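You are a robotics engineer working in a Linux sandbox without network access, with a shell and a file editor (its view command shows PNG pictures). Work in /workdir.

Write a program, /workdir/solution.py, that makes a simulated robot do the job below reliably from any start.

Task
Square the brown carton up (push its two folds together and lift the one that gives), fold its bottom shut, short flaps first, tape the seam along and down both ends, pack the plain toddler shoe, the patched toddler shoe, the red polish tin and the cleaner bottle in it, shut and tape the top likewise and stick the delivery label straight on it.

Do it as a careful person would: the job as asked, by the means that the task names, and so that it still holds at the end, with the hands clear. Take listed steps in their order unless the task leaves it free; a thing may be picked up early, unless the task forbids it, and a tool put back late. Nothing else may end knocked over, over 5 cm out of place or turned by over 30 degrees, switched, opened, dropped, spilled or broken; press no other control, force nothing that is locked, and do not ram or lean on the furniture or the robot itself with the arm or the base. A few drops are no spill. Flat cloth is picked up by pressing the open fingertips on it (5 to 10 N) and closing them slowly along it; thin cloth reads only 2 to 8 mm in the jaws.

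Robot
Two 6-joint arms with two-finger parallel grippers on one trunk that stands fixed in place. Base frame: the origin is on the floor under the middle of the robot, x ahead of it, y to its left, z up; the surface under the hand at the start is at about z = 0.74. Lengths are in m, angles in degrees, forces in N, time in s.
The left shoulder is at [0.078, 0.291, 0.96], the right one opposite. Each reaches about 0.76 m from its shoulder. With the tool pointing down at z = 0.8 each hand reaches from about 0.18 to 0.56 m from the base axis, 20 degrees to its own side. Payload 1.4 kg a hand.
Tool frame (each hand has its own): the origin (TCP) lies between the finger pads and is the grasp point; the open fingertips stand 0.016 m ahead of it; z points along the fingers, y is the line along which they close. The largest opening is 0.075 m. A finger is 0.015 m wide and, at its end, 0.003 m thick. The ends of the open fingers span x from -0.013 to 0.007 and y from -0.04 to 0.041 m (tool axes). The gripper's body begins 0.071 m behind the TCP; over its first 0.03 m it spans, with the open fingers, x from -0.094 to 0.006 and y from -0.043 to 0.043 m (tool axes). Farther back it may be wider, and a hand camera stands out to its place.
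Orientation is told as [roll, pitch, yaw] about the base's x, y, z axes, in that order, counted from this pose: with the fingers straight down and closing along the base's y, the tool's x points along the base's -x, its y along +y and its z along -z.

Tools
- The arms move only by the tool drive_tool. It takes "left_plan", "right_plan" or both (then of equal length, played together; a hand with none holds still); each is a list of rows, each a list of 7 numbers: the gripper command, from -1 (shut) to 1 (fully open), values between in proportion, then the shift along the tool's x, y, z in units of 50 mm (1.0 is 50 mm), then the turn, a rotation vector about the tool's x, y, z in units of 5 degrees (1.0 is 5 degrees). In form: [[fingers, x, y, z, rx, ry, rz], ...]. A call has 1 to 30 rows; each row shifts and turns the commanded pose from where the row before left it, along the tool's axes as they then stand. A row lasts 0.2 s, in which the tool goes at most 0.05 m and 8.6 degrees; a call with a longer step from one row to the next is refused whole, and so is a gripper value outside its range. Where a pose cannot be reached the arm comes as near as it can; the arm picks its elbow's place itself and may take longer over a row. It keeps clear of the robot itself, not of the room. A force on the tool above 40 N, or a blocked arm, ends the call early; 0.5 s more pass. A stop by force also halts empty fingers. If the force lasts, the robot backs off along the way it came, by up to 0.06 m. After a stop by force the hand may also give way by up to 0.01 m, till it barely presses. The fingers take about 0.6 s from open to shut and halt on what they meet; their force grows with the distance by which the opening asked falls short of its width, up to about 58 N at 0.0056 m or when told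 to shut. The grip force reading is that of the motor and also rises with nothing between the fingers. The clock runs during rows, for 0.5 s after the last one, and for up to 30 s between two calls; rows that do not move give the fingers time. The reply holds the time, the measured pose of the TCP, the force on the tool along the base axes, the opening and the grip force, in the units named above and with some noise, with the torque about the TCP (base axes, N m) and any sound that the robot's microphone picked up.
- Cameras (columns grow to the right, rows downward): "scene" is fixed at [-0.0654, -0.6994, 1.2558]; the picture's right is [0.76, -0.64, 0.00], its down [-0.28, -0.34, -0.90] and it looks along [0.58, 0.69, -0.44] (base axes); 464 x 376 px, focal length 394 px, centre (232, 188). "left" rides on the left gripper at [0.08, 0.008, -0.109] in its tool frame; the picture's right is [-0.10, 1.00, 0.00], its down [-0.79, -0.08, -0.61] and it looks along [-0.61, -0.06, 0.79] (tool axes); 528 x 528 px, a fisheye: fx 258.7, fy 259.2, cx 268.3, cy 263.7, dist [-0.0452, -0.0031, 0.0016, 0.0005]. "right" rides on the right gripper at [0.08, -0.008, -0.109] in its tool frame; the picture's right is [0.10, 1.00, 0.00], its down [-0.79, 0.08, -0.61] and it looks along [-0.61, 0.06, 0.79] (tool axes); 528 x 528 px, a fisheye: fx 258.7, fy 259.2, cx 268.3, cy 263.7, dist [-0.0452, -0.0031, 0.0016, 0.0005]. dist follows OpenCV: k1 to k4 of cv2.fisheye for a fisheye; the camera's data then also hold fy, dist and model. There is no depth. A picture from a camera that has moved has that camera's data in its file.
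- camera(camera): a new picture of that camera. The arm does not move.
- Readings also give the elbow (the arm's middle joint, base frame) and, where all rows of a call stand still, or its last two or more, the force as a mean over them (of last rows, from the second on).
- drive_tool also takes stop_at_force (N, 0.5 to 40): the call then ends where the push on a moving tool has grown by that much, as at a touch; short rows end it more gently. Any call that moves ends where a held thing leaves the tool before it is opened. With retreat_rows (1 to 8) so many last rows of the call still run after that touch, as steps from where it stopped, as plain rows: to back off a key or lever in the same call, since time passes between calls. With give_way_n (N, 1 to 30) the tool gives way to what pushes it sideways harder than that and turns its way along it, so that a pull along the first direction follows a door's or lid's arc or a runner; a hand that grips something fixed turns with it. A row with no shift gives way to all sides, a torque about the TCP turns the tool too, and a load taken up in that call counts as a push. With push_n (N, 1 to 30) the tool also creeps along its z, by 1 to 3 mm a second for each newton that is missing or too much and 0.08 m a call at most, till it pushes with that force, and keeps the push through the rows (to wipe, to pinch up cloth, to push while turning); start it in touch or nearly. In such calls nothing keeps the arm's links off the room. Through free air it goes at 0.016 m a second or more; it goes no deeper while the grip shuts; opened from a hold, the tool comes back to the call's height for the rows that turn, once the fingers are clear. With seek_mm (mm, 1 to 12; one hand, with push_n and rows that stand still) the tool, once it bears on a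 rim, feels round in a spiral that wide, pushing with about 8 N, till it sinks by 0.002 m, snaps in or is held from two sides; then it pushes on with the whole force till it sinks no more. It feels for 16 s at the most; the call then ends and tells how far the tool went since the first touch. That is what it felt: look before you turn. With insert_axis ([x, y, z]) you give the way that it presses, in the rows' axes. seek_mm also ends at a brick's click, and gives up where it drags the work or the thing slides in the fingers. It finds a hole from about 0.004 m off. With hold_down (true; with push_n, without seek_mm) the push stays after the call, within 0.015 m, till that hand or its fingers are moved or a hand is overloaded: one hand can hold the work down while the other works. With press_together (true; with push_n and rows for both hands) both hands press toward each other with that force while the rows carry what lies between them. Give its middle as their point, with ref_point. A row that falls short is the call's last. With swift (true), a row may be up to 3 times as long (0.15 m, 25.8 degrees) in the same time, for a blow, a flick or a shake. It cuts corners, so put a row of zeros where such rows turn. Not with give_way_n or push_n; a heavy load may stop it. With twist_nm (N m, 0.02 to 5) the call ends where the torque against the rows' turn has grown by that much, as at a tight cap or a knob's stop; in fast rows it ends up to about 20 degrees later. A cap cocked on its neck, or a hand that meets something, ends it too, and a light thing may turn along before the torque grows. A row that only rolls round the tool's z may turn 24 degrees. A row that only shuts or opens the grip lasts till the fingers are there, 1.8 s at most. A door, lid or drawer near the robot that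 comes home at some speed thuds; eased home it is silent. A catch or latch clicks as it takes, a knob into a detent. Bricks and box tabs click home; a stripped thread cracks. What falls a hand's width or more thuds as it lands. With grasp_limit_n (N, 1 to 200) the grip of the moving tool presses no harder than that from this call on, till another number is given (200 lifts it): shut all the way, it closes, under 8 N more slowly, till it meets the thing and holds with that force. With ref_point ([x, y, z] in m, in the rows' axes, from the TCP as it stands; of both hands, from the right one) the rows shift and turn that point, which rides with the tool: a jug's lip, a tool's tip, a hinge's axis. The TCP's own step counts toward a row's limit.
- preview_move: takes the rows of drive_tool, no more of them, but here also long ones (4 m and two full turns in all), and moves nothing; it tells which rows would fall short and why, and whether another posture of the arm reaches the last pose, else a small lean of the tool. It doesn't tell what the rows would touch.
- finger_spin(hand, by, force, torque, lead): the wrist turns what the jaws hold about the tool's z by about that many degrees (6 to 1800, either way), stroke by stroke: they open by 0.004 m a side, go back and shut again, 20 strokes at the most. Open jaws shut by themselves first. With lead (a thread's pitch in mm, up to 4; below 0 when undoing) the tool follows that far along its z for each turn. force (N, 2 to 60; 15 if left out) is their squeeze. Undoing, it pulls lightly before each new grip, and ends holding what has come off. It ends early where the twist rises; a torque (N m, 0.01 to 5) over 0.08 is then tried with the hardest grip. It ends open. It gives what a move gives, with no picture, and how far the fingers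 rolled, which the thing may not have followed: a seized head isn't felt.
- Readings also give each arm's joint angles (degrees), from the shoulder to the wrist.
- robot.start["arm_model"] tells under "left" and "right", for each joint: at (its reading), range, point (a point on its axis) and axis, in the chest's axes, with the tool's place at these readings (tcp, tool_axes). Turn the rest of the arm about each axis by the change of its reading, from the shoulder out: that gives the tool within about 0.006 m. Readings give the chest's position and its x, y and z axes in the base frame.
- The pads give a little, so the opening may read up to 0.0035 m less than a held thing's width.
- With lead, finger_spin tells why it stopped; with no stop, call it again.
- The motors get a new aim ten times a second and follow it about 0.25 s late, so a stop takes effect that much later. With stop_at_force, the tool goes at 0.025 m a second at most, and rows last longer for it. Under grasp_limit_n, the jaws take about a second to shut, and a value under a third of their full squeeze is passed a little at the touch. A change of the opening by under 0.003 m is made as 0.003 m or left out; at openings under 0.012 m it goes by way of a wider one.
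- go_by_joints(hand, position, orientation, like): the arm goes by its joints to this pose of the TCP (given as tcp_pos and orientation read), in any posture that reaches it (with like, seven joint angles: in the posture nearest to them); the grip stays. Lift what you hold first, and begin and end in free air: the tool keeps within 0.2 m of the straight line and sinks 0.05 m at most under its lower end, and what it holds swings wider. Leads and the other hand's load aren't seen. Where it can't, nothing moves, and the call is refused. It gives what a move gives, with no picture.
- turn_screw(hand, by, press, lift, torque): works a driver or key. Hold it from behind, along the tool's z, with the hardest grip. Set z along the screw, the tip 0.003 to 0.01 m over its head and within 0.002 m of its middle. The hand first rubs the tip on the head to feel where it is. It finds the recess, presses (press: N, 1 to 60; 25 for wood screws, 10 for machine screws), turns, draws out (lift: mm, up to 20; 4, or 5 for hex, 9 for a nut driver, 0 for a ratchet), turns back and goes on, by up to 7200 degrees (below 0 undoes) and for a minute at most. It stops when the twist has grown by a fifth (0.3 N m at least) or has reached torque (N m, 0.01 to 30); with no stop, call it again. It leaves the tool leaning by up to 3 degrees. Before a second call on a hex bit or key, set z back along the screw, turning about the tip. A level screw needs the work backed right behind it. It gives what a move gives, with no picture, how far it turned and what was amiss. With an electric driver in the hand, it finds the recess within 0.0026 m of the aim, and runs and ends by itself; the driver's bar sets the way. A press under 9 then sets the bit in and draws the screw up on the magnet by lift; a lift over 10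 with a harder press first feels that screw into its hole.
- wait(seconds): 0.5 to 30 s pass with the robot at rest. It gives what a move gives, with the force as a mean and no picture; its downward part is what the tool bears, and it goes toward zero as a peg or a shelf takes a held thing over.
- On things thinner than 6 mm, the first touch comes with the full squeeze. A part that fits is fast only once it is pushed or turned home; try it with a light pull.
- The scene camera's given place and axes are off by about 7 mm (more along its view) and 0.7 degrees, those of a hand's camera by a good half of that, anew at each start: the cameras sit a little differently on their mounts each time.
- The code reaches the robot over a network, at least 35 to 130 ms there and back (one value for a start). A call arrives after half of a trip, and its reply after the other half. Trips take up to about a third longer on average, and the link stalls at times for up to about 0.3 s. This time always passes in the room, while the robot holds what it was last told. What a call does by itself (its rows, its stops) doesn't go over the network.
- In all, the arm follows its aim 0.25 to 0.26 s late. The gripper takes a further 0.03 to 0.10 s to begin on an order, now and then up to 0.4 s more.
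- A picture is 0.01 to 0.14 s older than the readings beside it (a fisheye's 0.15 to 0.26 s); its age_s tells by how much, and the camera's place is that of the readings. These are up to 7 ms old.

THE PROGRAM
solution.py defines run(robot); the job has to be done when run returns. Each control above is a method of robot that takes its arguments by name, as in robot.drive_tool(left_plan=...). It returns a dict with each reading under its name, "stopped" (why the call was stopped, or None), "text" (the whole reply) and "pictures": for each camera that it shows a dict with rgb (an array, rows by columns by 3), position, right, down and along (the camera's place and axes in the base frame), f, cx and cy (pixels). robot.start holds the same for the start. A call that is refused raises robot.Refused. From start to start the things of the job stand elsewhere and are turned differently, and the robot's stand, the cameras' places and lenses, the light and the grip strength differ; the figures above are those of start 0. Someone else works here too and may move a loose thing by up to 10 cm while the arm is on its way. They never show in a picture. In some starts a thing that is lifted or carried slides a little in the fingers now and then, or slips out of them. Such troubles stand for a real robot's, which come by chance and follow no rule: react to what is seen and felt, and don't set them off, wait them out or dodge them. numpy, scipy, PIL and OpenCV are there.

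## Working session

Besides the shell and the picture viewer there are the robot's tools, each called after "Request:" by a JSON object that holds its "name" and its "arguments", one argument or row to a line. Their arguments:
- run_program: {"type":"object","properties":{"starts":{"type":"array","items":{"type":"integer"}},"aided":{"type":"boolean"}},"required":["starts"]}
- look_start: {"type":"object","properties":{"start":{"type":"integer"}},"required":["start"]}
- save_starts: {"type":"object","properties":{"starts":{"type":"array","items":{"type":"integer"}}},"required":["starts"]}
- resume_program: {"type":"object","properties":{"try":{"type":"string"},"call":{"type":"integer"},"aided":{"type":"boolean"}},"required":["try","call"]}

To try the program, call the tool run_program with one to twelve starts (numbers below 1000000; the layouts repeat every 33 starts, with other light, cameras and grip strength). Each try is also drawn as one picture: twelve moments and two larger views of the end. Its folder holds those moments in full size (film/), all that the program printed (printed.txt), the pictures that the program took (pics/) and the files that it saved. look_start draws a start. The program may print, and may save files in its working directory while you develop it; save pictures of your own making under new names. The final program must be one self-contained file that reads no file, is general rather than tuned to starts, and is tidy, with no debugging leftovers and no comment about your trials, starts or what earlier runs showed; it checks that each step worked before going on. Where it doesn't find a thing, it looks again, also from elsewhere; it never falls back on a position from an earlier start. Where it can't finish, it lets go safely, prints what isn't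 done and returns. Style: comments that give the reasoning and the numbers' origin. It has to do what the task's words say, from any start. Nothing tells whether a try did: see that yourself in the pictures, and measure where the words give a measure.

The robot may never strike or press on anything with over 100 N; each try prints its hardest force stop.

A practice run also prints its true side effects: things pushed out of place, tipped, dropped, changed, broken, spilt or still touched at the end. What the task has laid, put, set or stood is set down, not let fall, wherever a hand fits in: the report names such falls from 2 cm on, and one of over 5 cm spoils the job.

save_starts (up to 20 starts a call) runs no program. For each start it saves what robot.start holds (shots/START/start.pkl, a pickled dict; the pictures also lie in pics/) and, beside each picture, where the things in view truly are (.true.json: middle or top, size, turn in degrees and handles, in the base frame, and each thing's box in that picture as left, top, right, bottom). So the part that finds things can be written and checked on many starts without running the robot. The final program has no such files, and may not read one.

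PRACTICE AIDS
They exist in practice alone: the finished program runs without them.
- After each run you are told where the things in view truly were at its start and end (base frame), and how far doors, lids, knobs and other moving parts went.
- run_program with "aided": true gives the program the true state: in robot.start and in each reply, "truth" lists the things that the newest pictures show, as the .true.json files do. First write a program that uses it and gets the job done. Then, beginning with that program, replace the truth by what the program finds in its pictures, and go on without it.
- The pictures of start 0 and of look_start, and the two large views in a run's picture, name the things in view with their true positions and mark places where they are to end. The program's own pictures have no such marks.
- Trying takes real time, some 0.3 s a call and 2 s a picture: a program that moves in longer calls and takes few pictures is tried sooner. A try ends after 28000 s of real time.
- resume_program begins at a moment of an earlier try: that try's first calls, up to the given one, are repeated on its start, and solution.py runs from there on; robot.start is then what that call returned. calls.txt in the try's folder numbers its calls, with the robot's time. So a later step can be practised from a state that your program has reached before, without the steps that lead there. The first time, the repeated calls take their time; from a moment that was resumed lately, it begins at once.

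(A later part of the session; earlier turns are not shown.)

View /workdir/runs/144_start327/film.png

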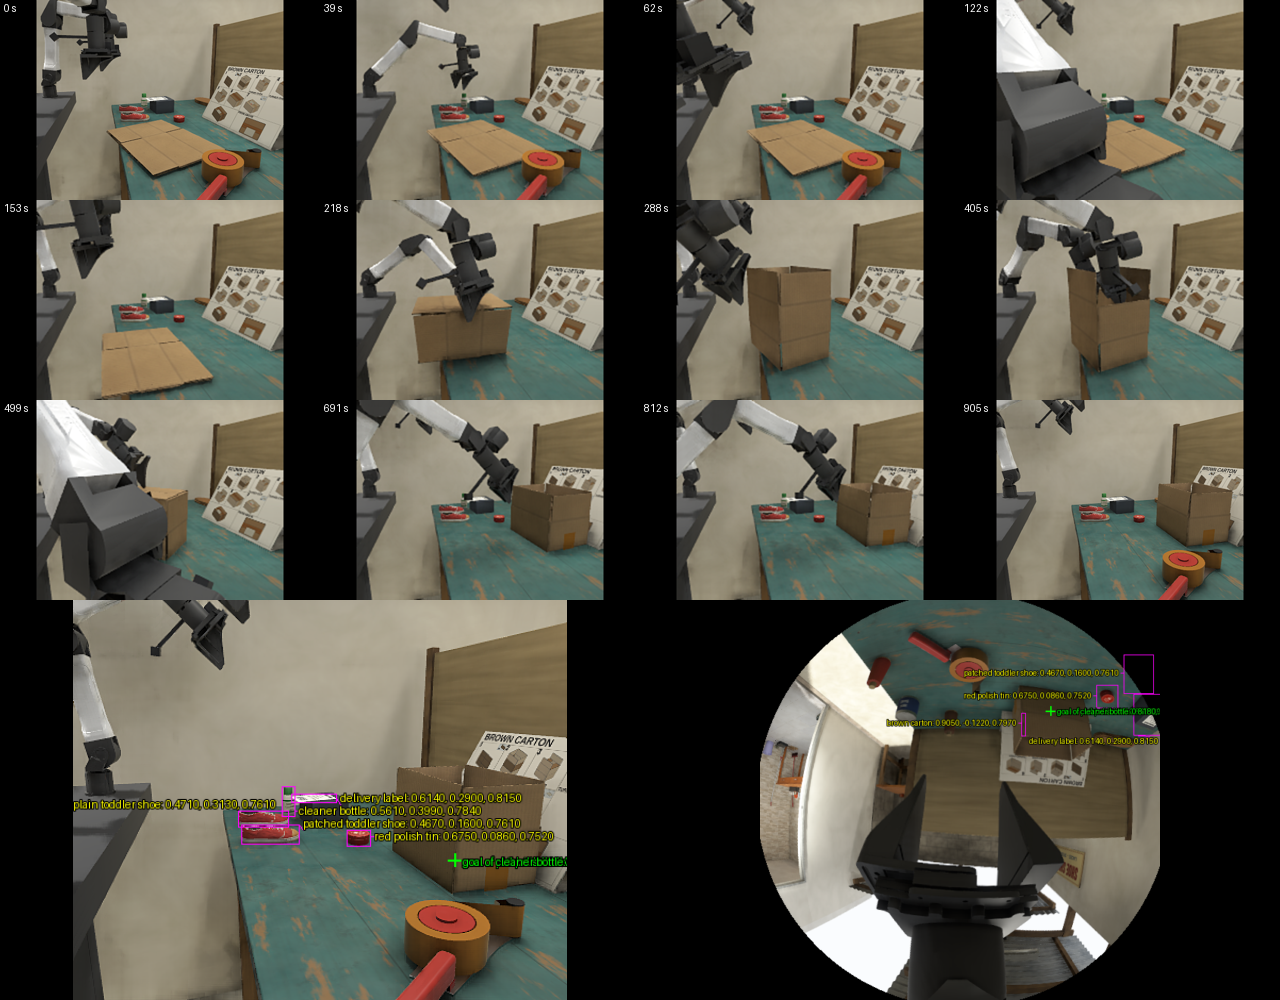

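```bash
cd /workdir && cp solution.py final_144.py && ls runs/144_start323 runs/144_start323/pics | head -40; cat dev/spy.py; cat dry.py; sed -n 1,75p fin/i_carton.py
```

```text
runs/144_start323:
calls.txt
film
film.png
pics
printed.txt
solution.py

runs/144_start323/pics:
000_left.json
000_left.png
000_right.json
000_right.png
000_scene.json
000_scene.png
002_left.json
002_left.png
004_right.json
004_right.png
010_left.json
010_left.png
014_left.json
014_left.png
017_left.json
017_left.png
021_left.json
021_left.png
024_left.json
024_left.png
028_left.json
028_left.png
032_left.json
032_left.png
035_left.json
035_left.png
039_left.json
039_left.png
044_right.json
044_right.png
048_right.json


# ---- development only ----
import pickle, zlib, time, traceback
np.set_printoptions(precision=4, suppress=True, linewidth=200)
LOG = open("log.txt", "w"); STATES = {}; SPY = None
def log(*a): print(*a, file=LOG, flush=True)
def flat(x):
    n = type(x).__name__
    if n in ("Load", "Grip", "Thing"): return {"__nt": n, "v": [flat(v) for v in x]}
    if n in ("Pose", "Arm", "Carton", "Rig", "Scene"): return {"__cls": n, "v": {k: flat(v) for k, v in x.__dict__.items() if k not in ("robot", "reply", "heard")}}
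    if isinstance(x, dict): return {k: flat(v) for k, v in x.items()}
    if isinstance(x, (list, tuple)): return type(x)(flat(v) for v in x)
    return x
def unflat(x):
    if isinstance(x, dict) and "__nt" in x: return globals()[x["__nt"]](*[unflat(v) for v in x["v"]])
    if isinstance(x, dict) and "__cls" in x:
        o = object.__new__(globals()[x["__cls"]]); o.__dict__.update(unflat(x["v"])); return o
    if isinstance(x, dict): return {k: unflat(v) for k, v in x.items()}
    if isinstance(x, (list, tuple)): return type(x)(unflat(v) for v in x)
    return x
TAKEN = {"label"}
class Spy:
    def __init__(s, robot):
        s.robot, s.start, s.Refused, s.n, s.truth, s.now, s.rig, s.said = robot, robot.start, robot.Refused, 0, {}, {}, None, ""
        s.note(robot.start)
    def note(s, r):
        if r.get("truth"):
            s.now = {t["name"].replace("brown carton ", ""): t for t in r["truth"]}
            for n, t in s.now.items():
                if n in s.truth and "flap" not in n and "wall" not in n and "inside" not in n and "cone" not in n and "centre" in t and n != "brown carton":
                    mine = next((k for k, v in dict(TRUE, gun="red tape gun").items() if v == n), None)
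                    d = np.subtract(t["centre"], s.truth[n]["centre"])
                    if np.linalg.norm(d[:2]) > 0.008 and not (mine in TAKEN): log("   MOVED", n, np.round(1000 * d), "tilt", t.get("tilt"))
                    if mine in TAKEN and not any(v and v[0] == mine for v in s.scene.held.values()) and mine != "label": TAKEN.discard(mine)
            s.truth.update(s.now)
        if s.rig: TAKEN.update(v[0] for v in s.scene.held.values() if v); TAKEN.update(GOODS if max(v[1] for v in STATES.values() or [(0, 0)]) > 17 else ())
    def angles(s):
        return " ".join("%s=%.0f" % ("".join(w[:2] if i == 0 else w[0] for i, w in enumerate(n.split())), t["now"]) for n, t in sorted(s.now.items()) if "now" in t and abs(t["now"]) > 3 and n not in ("back wall", "right wall"))
    def __getattr__(s, name):
        def call(**k):
            r = getattr(s.robot, name)(**k); s.n += 1; s.note(r)
            if name == "camera":
                log("#%d cam %s" % (s.n, k["camera"]), s.angles() if s.angles() != s.said else ""); s.said = s.angles()
            elif name != "wait":
                t = "#%d" % s.n
                for h in HANDS:
                    if h + "_plan" in k and s.rig:
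                        t += " %s%s F%s o%.0f e%s" % (h[0].upper(), np.round(1000 * np.array(r[h + "_tcp_pos"])).astype(int).tolist(), np.round(r[h + "_ft_force"]).astype(int).tolist(), r[h + "_opening"] * 1000,
                                                      np.round((r[h + "_tcp_pos"] - s.rig.aim[h].p) * 1000).astype(int).tolist())
                extra = [l for l in r["text"].split("\n") if not l.startswith(("clock", "left_", "right_", "chest", "left joints", "right joints", "truth"))]
                log(t.replace(", ", ","), *["!" + e[:150] for e in extra if e])
            return r
        return call
def spied(robot):
    global SPY
    SPY = Spy(robot)
    if RESUME: SPY.start = dict(SPY.start, pictures={h: dict(rgb=0, right=[1,0,0], down=[0,1,0], along=[0,0,1], position=[0,0,0], f=1, fy=1, cx=1, cy=1, dist=[0]) for h in HANDS})
    return SPY
def resumed(scene):
    rig = scene.rig; done = 0
    if RESUME:
        SPY.n, done, blob = RESUME; old = unflat(pickle.loads(zlib.decompress(blob)))
        fresh = dict(rig.blocks); rig.__dict__.update(old.__dict__.pop("rig").__dict__); scene.__dict__.update(old.__dict__); rig.blocks.update(fresh)
        if "shapes" not in old.__dict__:
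            done = done + (done > 7) + (done > 9) + (done > 18) + (done > 20)
            if scene.home is not None:
                keep_ = dict(rig.blocks); scene.remove("carton"); scene.room = work_room(scene); rig.blocks = keep_
        if "untaped" not in old.__dict__: scene.untaped = scene.hold is not None
        if "ends" not in old.__dict__: y = table_grid(CELL)[scene.free][:, 1]; scene.ends = (y.min(), y.max())
        if "wall" not in rig.blocks: rig.blocks["wall"] = wall_at(table_grid(CELL)[scene.free][:, 1].max() + 0.045)
    SPY.rig = rig; SPY.scene = scene; SPY.first = done
    if "dev_start" in globals(): done = dev_start(scene)
    return done
def checkpoint(scene, done):
    log("== %d %s  call %d t%.0f cpu%.0f" % (done, STEPS[done][0], SPY.n, scene.rig.reply["clock"], time.process_time()))
    STATES[SPY.n] = (SPY.n, done, zlib.compress(pickle.dumps(flat(scene)))); pickle.dump(STATES, open("states.pkl", "wb"))
    if done == UNTIL and "dev_end" in globals(): dev_end(scene)
    return done == UNTIL
def halted(scene, trouble):
    log("TROUBLE", "" if isinstance(trouble, Trouble) else "BUG " + repr(trouble), trouble, "|", " < ".join(f.name for f in traceback.extract_tb(trouble.__traceback__)[:0:-1] if f.name[0] != "<"))
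    if not DRY:
        for c in ("scene", "left", "right"): SPY.camera(camera=c)
    return HALT
TRUE = {"plain shoe": "plain toddler shoe", "patched shoe": "patched toddler shoe", "tin": "red polish tin", "bottle": "cleaner bottle", "label": "delivery label"}
def true_place(name):
    T = SPY.now
    if name in TRUE and TRUE[name] in T: t = T[TRUE[name]]; return vec(*t["centre"][:2], t["yaw"] + 90), t["centre"][2], t.get("tilt", 0)
    if name == "gun" and "red tape gun" in T: t = T["red tape gun"]; return vec(*t["handles"][0][:2], t["yaw"]), t["handles"][0][2], t.get("tilt", 0)
    if name == "carton" and "brown carton" in T:
        t = T["brown carton"]; e = vec(*cs(t["yaw"])); return vec(*(t["centre"][:2] + 0.085 * e), t["yaw"]), 0, 0
    if name == "box" and "brown carton" in T and "back wall" in T:
        return vec(*(np.add(T["brown carton"]["centre"], T["back wall"]["centre"]) / 2)[:2], T["brown carton"]["yaw"]), 0, 0
def compare(name, x):
    if x is None: return None
    x = x.place if name == "box" else x; t = true_place(name); out = "%.3f %.3f %.0f" % tuple(x)
    if t is None: return out
    d = x - t[0]; turn = 0 if name in ("tin", "bottle") else (d[2] + 90) % 180 - 90 if name == "box" else wrap(d[2])
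    return out + " off %.0f %.0f %.0f" % (*d[:2] * 1000, turn) + (" tilt %s" % t[2] if t[2] > 3 else "")
def peek(name, frame):
    if not SPY.truth or DRY: return ""
    SPY.camera(camera="right"); t = true_place(name)
    return name if t is None else "%s %s turn %.0f tilt %s" % (name, np.round(1000 * frame.local((*t[0][:2], t[1]))), wrap(t[0][2] - heading(frame.r[:, 0])), t[2])
DRY = False
def watch(*what):
    if not SPY.truth or DRY: return
    SPY.camera(camera="scene"); t = SPY.now.get("brown carton")
    if t: log("   watch", *what, np.round(1000 * np.array(t["centre"])).astype(int).tolist(), "y%.0f t%s" % (t["yaw"], t.get("tilt", 0)))
def keep(name, pictures, guess, x):
    if DRY or not KEEP: return
    pics = [dict(rgb=cv2.imencode(".png", p.rgb)[1], pose=flat(p.pose), f=p.f, c=p.c, angles=p.angles, radii=p.radii, colours={k: np.packbits(v) for k, v in p.colours.items()}) for p in pictures]
    pickle.dump(dict(name=name, pics=pics, guess=flat(guess), x=x, truth=SPY.now, free=SPY.scene.free), open("fit_%03d_%s.pkl" % (SPY.n, name.replace(" ", "_")), "wb"))
KEEP = True
def felt(rig, hand):
    q, load = rig.joints(hand), rig.load[hand]
    lag = joints_for(hand, rig.aim[hand]) - q - give_under(hand, q, load.middle, load.weight * UP) - rig.trim[hand]
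    G = np.array([give_under(hand, q, load.point, e) for e in np.eye(3)]).T
    W = vec(0.1, 0.1, 0.1, 1, 1, 1) * JOINT_STIFFNESS
    return np.linalg.lstsq(G * W[:, None], lag * W, rcond=None)[0]
def true_box(box):
    if not SPY.truth or DRY: return ""
    SPY.camera(camera="scene"); t = SPY.now.get("brown carton")
    return "" if not t else "wall %s y%.0f t%s" % (np.round(1000 * box.local(t["centre"])).astype(int).tolist(), wrap(t["yaw"] - heading(box.r[:, 0])), t.get("tilt"))
def tips(box, **corner):
    rig = SPY.rig
    out = " ".join("%s%s" % (h[0].upper(), np.round(1000 * box.local(rig.pose(h).at(c))).astype(int).tolist()) for h, c in corner.items())
    if not SPY.truth or DRY: return out
    SPY.camera(camera="scene"); t = true_place("box")
    w = SPY.now.get("brown carton")
    return out + (" box %s" % np.round(1000 * box.local((*t[0][:2], TABLE_Z))[:2]).astype(int).tolist() if t else "") + (" y%.1f t%s" % ((w["yaw"] - heading(box.r[:, 0]) + 90) % 180 - 90, w.get("tilt")) if w else "")
_cmd = Rig._command; OVER = {}
def _command(s, h, goal):
    q, load = s.arms[h].readings(goal), s.load[h]
    if q is not None and STATES and not DRY:
        q = q + s.trim[h] + give_under(h, q, load.middle, load.weight * UP) + give_under(h, q, load.point, goal.push)
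        o = np.maximum(JOINT_LO - q, q - JOINT_HI); k = (list(STATES.values())[-1][1], h)
        if o.max() > OVER.get(k, 1) + 1: OVER[k] = o.max(); log("   OVER", h, "joint", o.argmax(), o.max().round(1), goal.p.round(3))
    return _cmd(s, h, goal)
Rig._command = _command
def true_gun(box):
    if not SPY.truth or DRY: return ""
    SPY.camera(camera="scene"); t = SPY.now.get("red tape gun"); w = SPY.now.get("brown carton")
    if not t or not w: return ""
    a, b = box.local(t["handles"][0]), box.local(t["centre"])
    return "gunf %.0f %.0f roller %.0f wall %s y%.0f" % (1000 * a[1], 1000 * b[1], 1000 * (a[1] + 2.42 * (b[1] - a[1])), np.round(1000 * box.local(w["centre"])[:2]).astype(int).tolist(), wrap(w["yaw"] - heading(box.r[:, 0])))
# dry run of solution.py against an ideal robot, with the perception taken out: dry.py [state files or run dirs]
import pickle,sys,os,glob,time,numpy as np
src=open('/workdir/solution.py').read(); start0=pickle.load(open('/workdir/shots/0/start.pkl','rb'))
for m in ("the fingertips have slipped off a fold","the fold has not risen with the fingers","the strip of tape is not whole","the carton does not stand firm against the roller","the long flaps have not gone down"): src=src.replace('raise Trouble("%s")'%m,'pass')
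src=src.replace('if not rips():','if 0:').replace('if up < lid - 0.006:','if beyond > 0:')
def one(R,tag,full=True):
    os.makedirs('/tmp/dry/'+tag,exist_ok=True); os.chdir('/tmp/dry/'+tag); t0=time.time()
    ns={}; exec(compile(src,'/workdir/solution.py','exec'),ns); g=type('G',(),{})(); g.__dict__=ns
    if R: ns['RESUME']=R
    ns['DRY']=ns['HALT']=True; ns['print']=lambda *a,**k: (print(*a,**k) if k else None); ns.pop('dev_end',None)
    old=g.unflat(pickle.loads(g.zlib.decompress(ns['RESUME'][2])))
    class Fake:
        class Refused(Exception): pass
        def __init__(s): s.r=dict(start0,text='',stopped=None,truth=None); s.P=dict(old.rig.aim); s.show(); s.start=s.r
        def show(s):
            for h in g.HANDS: s.r[h+'_tcp_pos']=s.P[h].p; s.r[h+'_orientation']=g.to_rpy(s.P[h].r)
            return s.r
        def camera(s,**k): return s.r
        def wait(s,**k): return s.r
        def go_by_joints(s,**k): return s.r
        def drive_tool(s,**k):
            s.r=dict(s.r)
            for h in g.HANDS:
                for row in k.get(h+'_plan',[]):
                    row=np.array(row); assert np.linalg.norm(row[1:4])<=1 and np.linalg.norm(row[4:])<=8.6/5,row
                    s.P[h]=s.P[h]@g.Pose(row[1:4]*0.05,g.Rotation.from_rotvec(np.radians(row[4:]*5)).as_matrix()); s.r[h+'_opening']=(row[0]+1)*0.0375
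            return s.show()
    g.Scene.look=lambda s,h: None; g.Scene.search=lambda s,n,p: s.put(n,s.places[n],s.shapes[n]) or s.dropped.discard(n) or True; g.Scene.fit_carton=lambda s,p,c,*a,**k: (c,1.0)
    ns['seen_in_carton']=lambda *a: True; ns['check_gun']=lambda s: g.GUN_WORK; ns['check_grip']=ns['check_flap']=lambda *a: None; ns['feel_table']=lambda *a: 0.0
    exec(open('/workdir/dev/drypatch.py').read(),ns)
    cmd=g.Rig._command; over={}
    def command(s,h,goal):
        q=s.arms[h].readings(goal)
        if q is not None:
            o=max(np.max(g.JOINT_LO-q),np.max(q-g.JOINT_HI))
            if o>0: k=list(ns['STATES'].values())[-1][1]; over[k,h[0]]=max(over.get((k,h[0]),0),round(o,1))
        return cmd(s,h,goal)
    g.Rig._command=command
    play=g.Rig._play; near={}
    def _play(s,aims,o):
        r=play(s,aims,o); gap=g.gap_between(*[s.balls(h) for h in g.HANDS])
        if gap<0.012: k=list(ns['STATES'].values())[-1][1]; near[k]=min(near.get(k,99),round(1000*gap))
        return r
    g.Rig._play=_play
    try: g.run(Fake())
    except Exception: import traceback; traceback.print_exc(limit=-3)
    L=open('log.txt').read().split('\n'); step='';low=[]
    for l in L:
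        if l.startswith('=='): step=l.split()[1]
        if l.startswith('   best') and float(l.split()[-1])<0.5: low.append(step+':'+l[8:])
        if l.startswith('TROUBLE'): low.append(step+':'+l)
    print(tag,'dry to step',step,'%.0fs'%(time.time()-t0),'over',' '.join('%d%s:%g'%(*k,v) for k,v in over.items()),'near',near,'|'.join(low),flush=True)
if __name__=='__main__':
    if len(sys.argv)==1: one(None,'resume')
    for f in sys.argv[1:]:
        f=os.path.join('/workdir',f); S=pickle.load(open(f if f.endswith('.pkl') else f+'/states.pkl','rb'))
        one([v for v in S.values() if v[1]==1][0],os.path.basename(f).replace('.pkl',''))


# Where the work is done: x, y and turn, and how far from the table's edge and right end it has to be at least. These
# places lie where both arms reach; they were found by a search over the arms' joint ranges.
SQUARING = (0.425, -0.285, -93, 0.07, 0.51)
FIRST_STAND = (0.385, -0.18, 108, 0.10)
SEALING = (0.42, -0.11, None, 0.11)
TIPPING = (0.30, -0.15, 88, 0.02)
PACKING = (0.39, -0.29, 98, 0.10)
RELAY = (0.42, -0.06, 45, 0.06)
RIGHTING = (0.4, 0.08, 0, 0.08)  # of goods that have fallen over
GUN_REST = (0.32, -0.66, 25)
# In the flat carton's frame: its left fold, the crease at which the lower short wall begins, and its right fold.
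LEFT_FOLD, LOWER_CREASE, RIGHT_FOLD = vec(-0.205, 0, 0), vec(0.035, 0, 0), vec(0.205, 0, 0)
TIP_EDGE = FINGERTIP + vec(0, 0.003, 0)  # of the shut right fingers, on their left side


def sliding(start, end):
    return [start.toward(end, share) for share in np.linspace(0, 1, 6)]


def fold_axes(lean, ahead):
    """In the flat carton's frame: the back of the shut fingers toward a fold, pointing to the right by `lean`."""
    return rot(vec(0, 1, 0), -lean) @ leaning(90, ahead)


def backstop(flat, ahead, out=0.0, up=0.0, lean=35):
    """The left fingertips on the table at the left fold; they lean away, so that the rising wall has room."""
    return flat @ tipped(LEFT_FOLD + vec(-out, 0, up + 0.0017), fold_axes(lean, ahead))


def backstop_lean(scene, flat, *but):
    return best((0, 10, 20, -10, 30), lambda k: scene.rig.ease("left", [backstop(flat, k, 0.014, up) for up in (0.004, 0.06)], 0, "carton", *but),
                "reach the left fold")


def work_room(scene):
    """The room that the carton's squaring and sealing take, as balls."""
    flat = scene.spot(*SQUARING)
    poses = [backstop(flat, backstop_lean(scene, flat, "gun", *GOODS), 0.014, up) for up in (0, 0.06)]
    blocks = [(at @ Pose((0, 0, 0.007)), vec(0.207, 0.141, 0.007)) for at in sliding(level(*scene.places["carton"]), flat)[1:]]
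    blocks += [(flat @ Pose(LEFT_FOLD, rot(vec(0, 1, 0), -135)) @ Pose((0.085, 0, 0)), vec(0.085, 0.141, 0.012)),  # the over-folded wall
               (flat @ Pose(RIGHT_FOLD + vec(0.03, 0, 0.05)), vec(0.025, 0.07, 0.05))]  # the right fingers
    blocks += [(scene.spot(*spot) @ Pose((0, 0, 0.02)), vec(0.14, 0.105, 0.02)) for spot in (FIRST_STAND, SEALING, PACKING)]
    return np.vstack([hand_balls("left", pose, 0) for pose in poses] + [block_balls(*block) for block in blocks])


def in_the_way(name, at, room, gap):
    return min(gap_to_block(room, *block) for block in bulk_blocks(THINGS[name], at)) < gap


def edgewise(at):
    return abs(at.r[2, 2]) < 0.9


def toppling(scene, at):
    """The ease with which the hand can tilt a gun that stands on edge, and its poses. Toward the plate is tried first."""
    rig, blocks = scene.rig, bulk_blocks(GUN, at)
    holds = {1: at.at(ROLL) + 0.036 * UP, 2: at.at((0.233, -0.034, 0.028))}  # on these blocks: its roll and its nose

    def tilting(way, part, lean, end):
        foot = level(*at.at(ROLL)[:2], 0).p + 0.027 * way
        pinch = tipped(holds[part], leaning(heading(at.r[:, 0]) + end, lean), PAD)
        poses = [Pose(foot, rot(cross(UP, way), angle)) @ Pose(-foot) @ pinch for angle in (0, 18, 36, 55)]
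        return [pinch.shifted(-0.06 * pinch.r[:, 2]), *poses, poses[-1].shifted(-0.06 * poses[-1].r[:, 2])]

    def merit(how):
        (way, part, *_), poses = how, tilting(*how)
        ease = rig.ease("right", poses, 0.075, "gun") / 0.6
        if ease > 0:
            balls = np.vstack([hand_balls("right", pose, 0.075) for pose in poses[:2]])
            ease = min(ease, *(gap_to_block(balls, *block) / 0.01 for i, block in enumerate(blocks) if i != part),
                       *(1 + 50 * rig.room(bulk_balls(GUN, at.shifted(by * way)), "table", "gun") for by in (0.04, 0.08)))
        return ease
```

```bash
cd /workdir && python3 go.py halt=0 && sed -n 75,480p fin/i_carton.py | grep -n "" | sed -n 175,410p | cut -d: -f2- 
```

```text
        rig.move(speed=0.05, **{h: [finger(h, flat), finger(h, flat, 0, -6 * UP)] for h in HANDS})
        # The soft wrists trail by the drag, some 3 N each, so they are led by that.
        rig.move(speed=0.04, rest=2, **{h: [finger(h, at, 0, 2.5 * ahead[h] - 6 * UP) for at in way[1:]] for h in HANDS})
        rig.move(speed=0.06, **{h: [finger(h, to), finger(h, to, 0.05)] for h in HANDS})
        scene.put("carton", (*to.p[:2], heading(to.r[:, 0])))
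        rig.park("left")
    raise Trouble("the flat carton does not follow the fingers")


def feel_table(rig, hand):
    """Tells the slanting fingertips, 12 mm above the table, to go 4 mm into it: some 15 N. Returns by how much its
    height was misjudged. A stop on force would not do, for the joints' friction sets that off in free air."""
    start = rig.goal[hand]
    rig.move(speed=0.012, rest=1, **{hand: start.shifted(-0.016 * UP)})
    off = rig.pose(hand).at(FINGERTIP)[2] - start.at(FINGERTIP)[2] + 0.012
    rig.move(speed=0.05, rest=1, **{hand: start})
    log("   table", hand, round(off, 4))
    return np.clip(off, -0.003, 0.003)


def square_up(scene):
    """The left fingertips back the left fold; the right ones push the right fold toward it and lift it."""
    rig, flat = scene.rig, level(*scene.places["carton"])
    ahead = backstop_lean(scene, flat)
    # The wall clears the left hand up to 60 degrees more than that leans. Below about 100 degrees the creases'
    # spring can make the carton slide if the hand leaves, so it leans as far as there is room for.
    last = 60 + best((52, 46, 40, 35), lambda k: 2 * rig.ease("left", [backstop(flat, ahead, 0, 0.004, k)], 0, "carton"), "back the left fold")

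    def fold(angle):
        """The right fold's crease when the walls stand at an angle, and the line to it from the left fold."""
        place = LOWER_CREASE + 2 * SHORT * vec(cs(angle)[0], 0, cs(angle)[1])
        return place + found, unit(place - LEFT_FOLD)

    def on_edge(angle, push=0.0, out=0.0):
        """The fingertips' edge, for they alone have friction, on that crease."""
        place, line = fold(angle)
        r = fold_axes(np.interp(angle, (50, 75), (-25, -10)), 4)
        return (flat @ tipped(place + out * line, r, TIP_EDGE)).pressing(-push * flat.r @ line)

    def on_corner(angle, push=0.0, out=0.0):
        """The fingers' slippery back on the raised fold, 20 mm from their tips; it tapers by 12 degrees. At first it
        pushes toward the left fold, later so steeply that the table's friction alone holds the carton."""
        place, line = fold(angle)
        slope = max(math.degrees(math.asin(line[2])), np.interp(angle, (60, 92, 115, 135), (0, 63, 63, 55)))
        r = fold_axes(slope - 12, np.interp(angle, (20, 80), (4, 18)))
        away = vec(cs(slope)[0], 0, cs(slope)[1])
        return (flat @ tipped(place + (0.011 + out) * away + 0.02 * r[:, 2], r)).pressing(-push * flat.r @ away)

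    def behind(angle=0.0, push=0.0, out=0.0, up=-0.003):
        lean = np.interp(angle, (75, last), (35, last - 60))
        return backstop(flat, ahead, out, up + off["left"], lean).pressing(0.6 * push * flat.r[:, 0])

    def squeeze(finger, *steps):
        """Returns how far apart the two hands' fingertips are then."""
        rig.move(speed=0.035, rest=3, right=[finger(*step) for step in steps], left=[behind(*step) for step in steps])
        watch(steps[-1], round(np.linalg.norm(rig.pose("right").at(FINGERTIP) - rig.pose("left").at(FINGERTIP)), 3))  # dev
        return np.linalg.norm(rig.pose("right").at(FINGERTIP) - rig.pose("left").at(FINGERTIP))

    rig.fingers(left=0, right=0)
    beside = {"left": backstop(flat, ahead, 0.014, 0.012), "right": flat @ tipped(RIGHT_FOLD + vec(0.02, 0, 0.0133), fold_axes(-25, 4))}
    rig.approach(**{h: beside[h].shifted(0.04 * UP) for h in HANDS})
    rig.move(speed=0.06, **beside)
    rig.settle(*HANDS)
    off = {h: feel_table(rig, h) for h in HANDS}
    rig.move(speed=0.03, left=[behind(out=0.014), behind()])
    # The push has a lever only within 2.5 mm of the crease, which lies 10 mm above the table. The soft wrist
    # lets the tips sink as they meet the fold, so the height is corrected by where they have got to.
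    found = (0.008 + off["right"]) * UP
    for _ in range(6):
        rig.move(speed=0.025, rest=1, right=[on_edge(2, 0, 0.006), on_edge(2, 0, -0.018)])
        x, _, z = flat.local(rig.pose("right").at(TIP_EDGE)) - off["right"] * UP
        log("   edge", round(x, 4), round(z, 4))
        if abs(z - 0.01) < 0.0012:
            break
        rig.move(speed=0.04, right=on_edge(2, 0, 0.006))
        found = found + (0.01 - z) * UP
    # Once the carton is off the table, its weight no longer holds it flat, and the folds give at about 12 N.
    rig.move(speed=0.03, right=on_edge(12, 1, -0.018))
    found = vec(x - RIGHT_FOLD[0], 0, 0.004 + off["right"])
    if squeeze(on_edge, (12, 5)) < 0.395:
        raise Trouble("the fingertips have slipped off a fold")
    if abs(squeeze(on_edge, (14, 17), (16, 17), (25, 13), (40, 8), (55, 5), (72, 3)) - 0.34) > 0.018:
        raise Trouble("the fold has not risen with the fingers")
    # That leaves the fold some 5 cm high, for a better hold. The creases keep only about 0.6 of a fold, so the
    # wall is then taken on to its stop at 135 degrees.
    rig.move(speed=0.05, left=behind(), right=[on_edge(65), on_edge(50, 0, 0.01), on_edge(35, 0, 0.03), on_edge(20, 0, 0.035), on_corner(11, 0, 0.025)])
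    watch("back")  # dev
    squeeze(on_corner, (11, 0), (20, 6), (35, 5), (50, 4), (60, 3), (76, 2), (84, 2), (92, 2), (last, 2))
    rig.move(speed=0.08, left=[behind(last, 0, 0.04, 0.03), behind(0, 0, 0.11, 0.16)])
    watch(95)  # dev
    rig.move(speed=0.04, rest=2, right=[on_corner(angle, 1.5) for angle in np.linspace(last, 135, 4)] + [on_corner(139, 3)])
    watch(141)  # dev
    rig.wait(12)  # the creases creep, which is worth 15 degrees
    rig.move(speed=0.05, right=[on_corner(angle) for angle in (135, 115, 105, 92)] + [on_corner(88, 0, 0.015), on_corner(88, 0, 0.04)])
    watch("end")  # dev
    middle = flat.at((LEFT_FOLD + LOWER_CREASE) / 2)
    scene.set_carton(Carton((*middle[:2], heading(-flat.r[:, 0])), True, OPEN, OPEN))
    rig.park("left")
    if abs(scene.locate_carton("right", shear_step=4).shear) > 20:
        raise Trouble("the carton has not stayed square")


def on_the_way(before, after):
    """The carton in either posture, at several places between the two."""
    return [carton.at(before.place + share * (after.place - before.place) + (x, 0, 0))
            for carton in (before, after) for share in (0, 0.5, 1) for x in (-0.06, 0, 0.06)]


def stand_up(scene, spot):
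    """Stands the lying carton on its far end: the right hand pinches the upper flap at the near end and lifts it."""
    rig, carton, to = scene.rig, scene.carton, scene.spot(*spot)
    if not carton.lying:  # it has dropped on to its feet
        return shift(scene, spot)
    standing = Carton((*to.p[:2], heading(to.r[:, 0])), False, carton.lower, carton.upper)
    tube = Pose(carton.walls().p, rot_z(carton.place[2] - 90))  # x runs away from the robot
    edge = vec(carton.below, 0, -OUTSIDE[1])  # that it rolls on
    start, end = Pose(tube.at(edge), tube.r), to @ Pose((0, OUTSIDE[1], 0), rot_z(-90))

    def pinch(skew, angle, share=1.0, lift=0.0, bend=0.0):
        at = start.toward(end, share).shifted(lift * UP) @ Pose((0, 0, 0), rot(vec(0, 1, 0), angle)) @ Pose(-edge)
        jaws = Pose((0.014 - FLAP, 0, 0), tool_axes(vec(cs(skew)[0], cs(skew)[1], 0), vec(0, -1, 0)))
        bent, straight = (at @ Pose((-WALL, 0, SHORT + 0.002), rot(vec(0, 1, 0), b)) @ jaws for b in (bend, 0))
        return bent if 0 < angle < 70 else Pose(straight.p, bent.r)

    # It hangs from the flap at 56 degrees, and is carried so. The flap's bend, which springs back, spares the wrist.
    way = ((0, 0, 0, 15), (8, 0, 0, 15), (25, 0.2, 0, 15), (42, 0.55, 0.005, 10), (56, 0.9, 0.015, 3), (56, 1, 0.015, 0),
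           (58, 1, 0, 0), (70, 1, 0, -4), (80, 1, 0, -9), (90, 1, 0, -18))

    def merit(skew):
        return 0.5 + margin("right", pinch(skew, *way[0]) @ Pose((0, 0, -0.045)), *(pinch(skew, *step) for step in way)) / 12

    skew = best((-8, 0, 8, -16, 16, 24, -24, 32, 40), merit, "stand the carton up")
    way, away = [pinch(skew, *step) for step in way], pinch(skew, 90, 1, 0, -32) @ Pose((0, 0, -0.045))
    rig.fingers(right=0.05)
    rig.travel("right", way[0] @ Pose((0, 0, -0.045)))
    rig.settle("right")
    rig.move(speed=0.06, right=way[0])
    rig.fingers(rows=4, right=0)
    check_flap(rig)
    rig.load["right"], scene.outcomes = Load(weight=1.3), on_the_way(carton, standing)
    rig.move(speed=0.08, spin=25, rest=1, right=way[1:-2])
    rig.load["right"] = NO_LOAD
    rig.fingers(right=0.012)  # past its balance it settles by itself, between loose fingers
    rig.move(speed=0.06, spin=25, rest=1, right=way[-2:])
    rig.fingers(right=0.04)
    rig.move(speed=0.08, right=away)
    scene.set_carton(standing)
    scene.outcomes = []
    scene.locate_carton("right", shear_step=3 * (carton.lower == OPEN))


def check_flap(rig):
    if not 0.001 < rig.opening("right") < 0.008:
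        raise Trouble("the flap is not between the fingers")


def shift(scene, spot, slack=0.012):
    """Moves the standing carton by its near long flap, unless its middle and its turn are within the slack of the spot."""
    rig, to = scene.rig, scene.spot(*spot)
    for _ in range(3):
        carton = scene.carton
        box = carton.frame()
        if np.linalg.norm(box.p - to.p) < slack and abs(heading(to.r.T @ box.r[:, 0])) < slack / 0.003:
            return

        def pinch(at, lean, up=0.0):
            # Higher up, the wrist can't point straight down.
            return at @ Pose((0, SHORT + 0.001, carton.height() - 0.023 + up), rot(vec(1, 0, 0), -250 * up) @ leaning(180, lean))

        lean = best((0, 10, 20, 30, -10, 40), lambda k: 0.5 + margin("right", pinch(box, k), pinch(to, k)) / 10,
                    "reach the near flap")
        rig.fingers(right=0.05)
        rig.travel("right", pinch(box, lean, 0.05))
        rig.move(speed=0.08, right=pinch(box, lean))
        rig.settle("right")
        rig.fingers(rows=4, right=0)
        check_flap(rig)
        rig.move(speed=0.05, spin=20, right=[pinch(at, lean, 0.005) for at in sliding(box, to)])
        rig.settle("right")
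        rig.move(speed=0.05, right=pinch(to, lean))
        rig.fingers(right=0.04)
        rig.move(speed=0.08, right=pinch(to, lean, 0.05))
        scene.set_carton(carton.at((*to.p[:2], heading(to.r[:, 0]))))
        scene.locate_carton("right")


def tip_over(scene):
    """Lays the standing carton down, its open end toward the robot.

    Each hand's pads straddle an end wall's upper edge near the front, and make a pivot that it swings on.
    """
    rig, carton, edge = scene.rig, scene.locate_carton("right"), scene.spot(*TIPPING)
    if carton.lying:  # it has dropped that way
        return
    lying = Carton((*edge.at((0, -carton.below - 0.008, 0))[:2], heading(edge.r[:, 0])), True, SHUT, OPEN)
    far, high = OUTSIDE[1] + 0.066, carton.height() - 0.022  # the pivot, from the edge that the carton rolls on

    def pivot(angle):
        # Lifted, it hangs at 58 degrees; till then it is free to be carried to where it is to lie.
        c, s = cs(max(angle, 50))
        at = (carton.frame() @ Pose((0, 0.066, 0))).toward(edge @ Pose((0, far * c - high * s, 0)), min(angle / 45, 1))
        return at.shifted((high * cs(angle)[0] + far * cs(angle)[1] + np.interp(angle, (0, 45, 55), (0, 0.008, 0))) * UP)

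    def pad(h, at, ahead, gap=0.0, push=0.0):
        inward = -SIDE[h] * at.r[:, 0]
        along = inward * (0.85 if h == "left" else 0.75) - UP - at.r[:, 1] * ahead
        r = rot_z(-0.35 * (heading(at.r[:, 0]) - 90)) @ tool_axes(along, at.r[:, 1])
        corner = max((vec(x, -0.0375 * np.sign(r[:, 1] @ inward), 0.016) for x in (-0.008, 0.001)), key=lambda c: r @ c @ inward)
        return tipped(at.p - inward * (OUTSIDE[0] + gap), r, corner).pressing(push * inward)

    way = [pivot(angle) for angle in (0, 10, 20, 30, 40, 45, 50, 55, 62, 70, 80, 90)]
    ahead = {h: best(options, lambda k: 0.3 + margin(h, *(pad(h, at, k) for at in way)) / 10, "reach the carton's ends")
             for h, options in (("left", (0.25, 0.5, 0.75, 0.0)), ("right", (1.0, 0.75, 1.25, 0.5)))}
    rig.fingers(left=0.075, right=0.075)
    rig.approach(**{h: pad(h, way[0], ahead[h], 0.025).shifted(0.015 * UP) for h in HANDS})
    rig.move(speed=0.05, **{h: pad(h, way[0], ahead[h], 0.015) for h in HANDS})
    rig.settle(*HANDS)
    rig.move(speed=0.03, rest=2, **{h: [pad(h, way[0], ahead[h], 0, push) for push in (0, 8)] for h in HANDS})
    scene.outcomes = on_the_way(carton, lying)
    rig.heard.clear()
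    rig.move(speed=0.05, spin=25, rest=2, **{h: [pad(h, at, ahead[h], 0, 8) for at in way[1:]] for h in HANDS})
    rig.move(speed=0.04, **{h: [pad(h, way[-1], ahead[h]), pad(h, way[-1], ahead[h], 0.03).shifted(0.015 * UP)] for h in HANDS})
    if "thud" in rig.heard:
        raise Trouble("the carton has slipped from between the hands")
    scene.set_carton(lying)
    scene.outcomes = []
    rig.park("left")
    scene.locate_carton("right")
```

Request:
{"name": "run_program", "arguments": {
  "starts": [323,327,330],
  "aided": true
}}

```text
start 323: the program ran to its end; ended at 116 s after 89 calls; force stops 0; side effects: none; picture: runs/145_start323/film.png
truly, at the start (base frame, m): plain toddler shoe middle [0.453, 0.263, 0.761], turned 113.0 degrees; brown carton inside top [0.441, -0.073, 0.828], turned -96.0 degrees; patched toddler shoe middle [0.448, 0.147, 0.761], turned -105.0 degrees; red polish tin middle [0.589, 0.124, 0.752], turned -74.0 degrees; cleaner bottle middle [0.707, 0.147, 0.784], turned 70.0 degrees; delivery label middle [0.603, 0.283, 0.815], turned -105.0 degrees; brown carton front bottom flap middle [0.392, -0.069, 0.742], turned to 0.0 degrees (shut 90.0, open 0.0); brown carton left bottom flap middle [0.399, -0.034, 0.749], turned to 0.0 degrees (shut 90.0, open 0.0); brown carton back bottom flap middle [0.375, -0.238, 0.752], turned to 0.0 degrees (shut 90.0, open 0.0); brown carton right bottom flap middle [0.376, -0.273, 0.745], turned to -0.0 degrees (shut 90.0, open 0.0); brown carton left wall middle [0.494, -0.043, 0.749], turned to 2.0 degrees (shut 90.0, open 0.0); brown carton back wall middle [0.474, -0.247, 0.752], turned to 178.0 degrees (shut 90.0, open 0.0); brown carton right wall middle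 [0.47, -0.282, 0.745], turned to 2.0 degrees (shut 90.0, open 0.0); brown carton left top flap middle [0.588, -0.052, 0.749], turned to 0.0 degrees (shut 90.0, open 0.0); brown carton front top flap middle [0.589, -0.088, 0.742], turned to 0.0 degrees (shut 90.0, open 0.0); label feeder middle [0.628, 0.276, 0.777], turned -105.0 degrees
truly, at the end (base frame, m): brown carton middle [0.49, -0.078, 0.742], turned -96.0 degrees; plain toddler shoe middle [0.453, 0.263, 0.761], turned 113.0 degrees; brown carton inside top [0.441, -0.073, 0.828], turned -96.0 degrees; patched toddler shoe middle [0.448, 0.147, 0.761], turned -105.0 degrees; red polish tin middle [0.589, 0.124, 0.752], turned -74.0 degrees; cleaner bottle middle [0.707, 0.147, 0.784], turned 70.0 degrees; delivery label middle [0.603, 0.283, 0.815], turned -105.0 degrees; brown carton right bottom flap middle [0.376, -0.273, 0.745], turned to -0.0 degrees (shut 90.0, open 0.0); brown carton back bottom flap middle [0.375, -0.238, 0.752], turned to 0.0 degrees (shut 90.0, open 0.0); brown carton right wall middle [0.47, -0.282, 0.745], turned to 2.0 degrees (shut 90.0, open 0.0); brown carton back wall middle [0.474, -0.247, 0.752], turned to 178.0 degrees (shut 90.0, open 0.0)
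truly, parts that move: brown carton front bottom flap turns from 90 (shut) to 0 (open) degrees: 0 at the start, 0 to 0 on the way, 0 at the end; brown carton left bottom flap turns from 90 (shut) to 0 (open) degrees: 0 at the start, 0 to 0 on the way, 0 at the end; brown carton back bottom flap turns from 90 (shut) to 0 (open) degrees: 0 at the start, 0 to 0 on the way, 0 at the end; brown carton right bottom flap turns from 90 (shut) to 0 (open) degrees: -0 at the start, -0 to -0 on the way, -0 at the end; brown carton left wall turns from 90 (shut) to 0 (open) degrees: 2 at the start, 2 to 2 on the way, 2 at the end; brown carton back wall turns from 90 (shut) to 0 (open) degrees: 178 at the start, 178 to 178 on the way, 178 at the end; brown carton right wall turns from 90 (shut) to 0 (open) degrees: 2 at the start, 2 to 2 on the way, 2 at the end; brown carton left top flap turns from 90 (shut) to 0 (open) degrees: 0 at the start, 0 to 0 on the way, 0 at the end
Trying to put the tape gun aside: no way is found to reach the left fold
Trying to put the tape gun aside: no way is found to reach the left fold
Trying to put the tape gun aside: no way is found to reach the left fold
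Trying to put the tape gun aside: no way is found to reach the left fold
Trying to put the tape gun aside: no way is found to reach the left fold
Trying to put the tape gun aside: no way is found to reach the left fold
Not done: put the tape gun aside; put the goods aside; slide the flat carton into reach; square the carton up; stand it bottom up; fold the short bottom flaps; bring it between the hands; have the tape gun ready; fold the long bottom flaps; tape the bottom; put the tape gun aside again; tip the carton over; stand it upright; pack the plain shoe; pack the patched shoe; pack the tin; pack the bottle; bring the carton between the hands; fold the short top flaps; set it straight again; have the tape gun ready again; fold the long top flaps; tape the top; put the tape gun down; stick the label on; see that the label lies straight

start 327: the program ran to its end; ended at 1544 s after 912 calls; force stops 0; side effects: none; picture: runs/145_start327/film.png
truly, at the start (base frame, m): brown carton middle [0.49, -0.038, 0.742], turned -74.0 degrees; plain toddler shoe middle [0.471, 0.313, 0.761], turned -102.0 degrees; brown carton inside top [0.442, -0.052, 0.828], turned -74.0 degrees; patched toddler shoe middle [0.467, 0.16, 0.761], turned -98.0 degrees; red polish tin middle [0.675, 0.086, 0.752], turned -117.0 degrees; cleaner bottle middle [0.561, 0.399, 0.784], turned -156.0 degrees; delivery label middle [0.614, 0.29, 0.815], turned -85.0 degrees; brown carton left bottom flap middle [0.389, -0.03, 0.749], turned to 0.0 degrees (shut 90.0, open 0.0); brown carton front bottom flap middle [0.395, -0.065, 0.742], turned to 0.0 degrees (shut 90.0, open 0.0); brown carton left wall middle [0.48, -0.004, 0.749], turned to 2.0 degrees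 (shut 90.0, open 0.0); brown carton back bottom flap middle [0.442, -0.228, 0.752], turned to 0.0 degrees (shut 90.0, open 0.0); brown carton right bottom flap middle [0.455, -0.261, 0.745], turned to -0.0 degrees (shut 90.0, open 0.0); brown carton back wall middle [0.537, -0.201, 0.752], turned to 178.0 degrees (shut 90.0, open 0.0); label feeder middle [0.64, 0.292, 0.777], turned -85.0 degrees; brown carton left top flap middle [0.571, 0.022, 0.749], turned to 0.0 degrees (shut 90.0, open 0.0); brown carton front top flap middle [0.585, -0.01, 0.742], turned to 0.0 degrees (shut 90.0, open 0.0)
truly, at the end (base frame, m): brown carton middle [0.528, -0.055, 0.797], turned -46.0 degrees; delivery label middle [0.426, -0.142, 0.855], turned -138.0 degrees; brown carton back top flap middle [0.43, -0.141, 0.853], turned to 90.2 degrees (shut 90.0, open 0.0); brown carton right top flap middle [0.519, -0.168, 0.847], turned to 92.7 degrees (shut 90.0, open 0.0); brown carton back wall middle [0.399, -0.171, 0.797], turned to 87.9 degrees (shut 90.0, open 0.0); brown carton front top flap middle [0.497, -0.085, 0.853], turned to 90.2 degrees (shut 90.0, open 0.0); brown carton left top flap middle [0.407, -0.058, 0.849], turned to 90.0 degrees (shut 90.0, open 0.0)
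truly, parts that move: brown carton left bottom flap turns from 90 (shut) to 0 (open) degrees: 0 at the start, 0 to 155.2 on the way, 89.9 at the end; brown carton front bottom flap turns from 90 (shut) to 0 (open) degrees: 0 at the start, -1.9 to 90.3 on the way, 90 at the end; brown carton left wall turns from 90 (shut) to 0 (open) degrees: 2 at the start, 2 to 135 on the way, 92.1 at the end; brown carton back bottom flap turns from 90 (shut) to 0 (open) degrees: 0 at the start, -10 to 90.4 on the way, 90 at the end; brown carton right bottom flap turns from 90 (shut) to 0 (open) degrees: -0 at the start, -0 to 147.9 on the way, 89.8 at the end; brown carton back wall turns from 90 (shut) to 0 (open) degrees: 178 at the start, 45 to 178 on the way, 87.9 at the end; brown carton left top flap turns from 90 (shut) to 0 (open) degrees: 0 at the start, 0 to 145.5 on the way, 90 at the end; brown carton front top flap turns from 90 (shut) to 0 (open) degrees: 0 at the start, -11.4 to 90.3 on the way, 90.2 at the end
Trying to pack the plain shoe: a move was stopped: stopped in row 4 (right hand): the held thing left the tool; the commanded pose is now the measured one
Trying to tape the top: a move was stopped: stopped in row 7 (right hand): the held thing left the tool; the commanded pose is now the measured one
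Trying to put the tape gun back: a move was stopped: stopped in row 5 (right hand): the held thing left the tool; the commanded pose is now the measured one

start 330: the program ran to its end; ended at 1374 s after 786 calls; force stops 0; side effects: none; picture: runs/145_start330/film.png
truly, at the start (base frame, m): plain toddler shoe middle [0.385, 0.166, 0.761], turned -88.0 degrees; brown carton inside top [0.426, -0.129, 0.828], turned -95.0 degrees; patched toddler shoe middle [0.385, 0.074, 0.761], turned -91.0 degrees; red polish tin middle [0.431, 0.267, 0.752], turned 167.0 degrees; cleaner bottle middle [0.687, 0.007, 0.784], turned 69.0 degrees; delivery label middle [0.565, 0.185, 0.815], turned -90.0 degrees; brown carton left bottom flap middle [0.384, -0.089, 0.749], turned to 0.0 degrees (shut 90.0, open 0.0); brown carton front bottom flap middle [0.377, -0.124, 0.742], turned to 0.0 degrees (shut 90.0, open 0.0); brown carton back bottom flap middle [0.361, -0.293, 0.752], turned to 0.0 degrees (shut 90.0, open 0.0); brown carton left wall middle [0.479, -0.098, 0.749], turned to 2.0 degrees (shut 90.0, open 0.0); brown carton right bottom flap middle [0.362, -0.328, 0.745], turned to -0.0 degrees (shut 90.0, open 0.0); label feeder middle [0.591, 0.185, 0.777], turned -90.0 degrees; brown carton back wall middle [0.459, -0.302, 0.752], turned to 178.0 degrees (shut 90.0, open 0.0); brown carton right wall middle [0.456, -0.338, 0.745], turned to 2.0 degrees (shut 90.0, open 0.0); brown carton left top flap middle [0.573, -0.107, 0.749], turned to 0.0 degrees (shut 90.0, open 0.0); brown carton front top flap middle [0.574, -0.143, 0.742], turned to 0.0 degrees (shut 90.0, open 0.0)
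truly, at the end (base frame, m): brown carton middle [0.5, -0.051, 0.797], turned -48.0 degrees; delivery label middle [0.4, -0.131, 0.855], turned -137.0 degrees; brown carton back top flap middle [0.399, -0.133, 0.853], turned to 90.2 degrees (shut 90.0, open 0.0); brown carton right top flap middle [0.487, -0.164, 0.847], turned to 92.3 degrees (shut 90.0, open 0.0); brown carton back wall middle [0.366, -0.162, 0.797], turned to 87.9 degrees (shut 90.0, open 0.0); brown carton front top flap middle [0.468, -0.08, 0.853], turned to 90.2 degrees (shut 90.0, open 0.0); brown carton right wall middle [0.514, -0.198, 0.797], turned to 92.1 degrees (shut 90.0, open 0.0); brown carton left top flap middle [0.38, -0.049, 0.849], turned to 90.0 degrees (shut 90.0, open 0.0)
truly, parts that move: brown carton left bottom flap turns from 90 (shut) to 0 (open) degrees: 0 at the start, 0 to 153.1 on the way, 89.9 at the end; brown carton front bottom flap turns from 90 (shut) to 0 (open) degrees: 0 at the start, -2.3 to 90.3 on the way, 90.2 at the end; brown carton back bottom flap turns from 90 (shut) to 0 (open) degrees: 0 at the start, -10.5 to 90.3 on the way, 90 at the end; brown carton left wall turns from 90 (shut) to 0 (open) degrees: 2 at the start, 2 to 135 on the way, 92.1 at the end; brown carton right bottom flap turns from 90 (shut) to 0 (open) degrees: -0 at the start, -0 to 148.4 on the way, 89.8 at the end; brown carton back wall turns from 90 (shut) to 0 (open) degrees: 178 at the start, 45 to 178 on the way, 87.9 at the end; brown carton right wall turns from 90 (shut) to 0 (open) degrees: 2 at the start, 2 to 135 on the way, 92.1 at the end; brown carton left top flap turns from 90 (shut) to 0 (open) degrees: 0 at the start, 0 to 145.7 on the way, 90 at the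 end
Trying to pack the plain shoe: a move was stopped: stopped in row 8 (left hand): the held thing left the tool; the commanded pose is now the measured one
```

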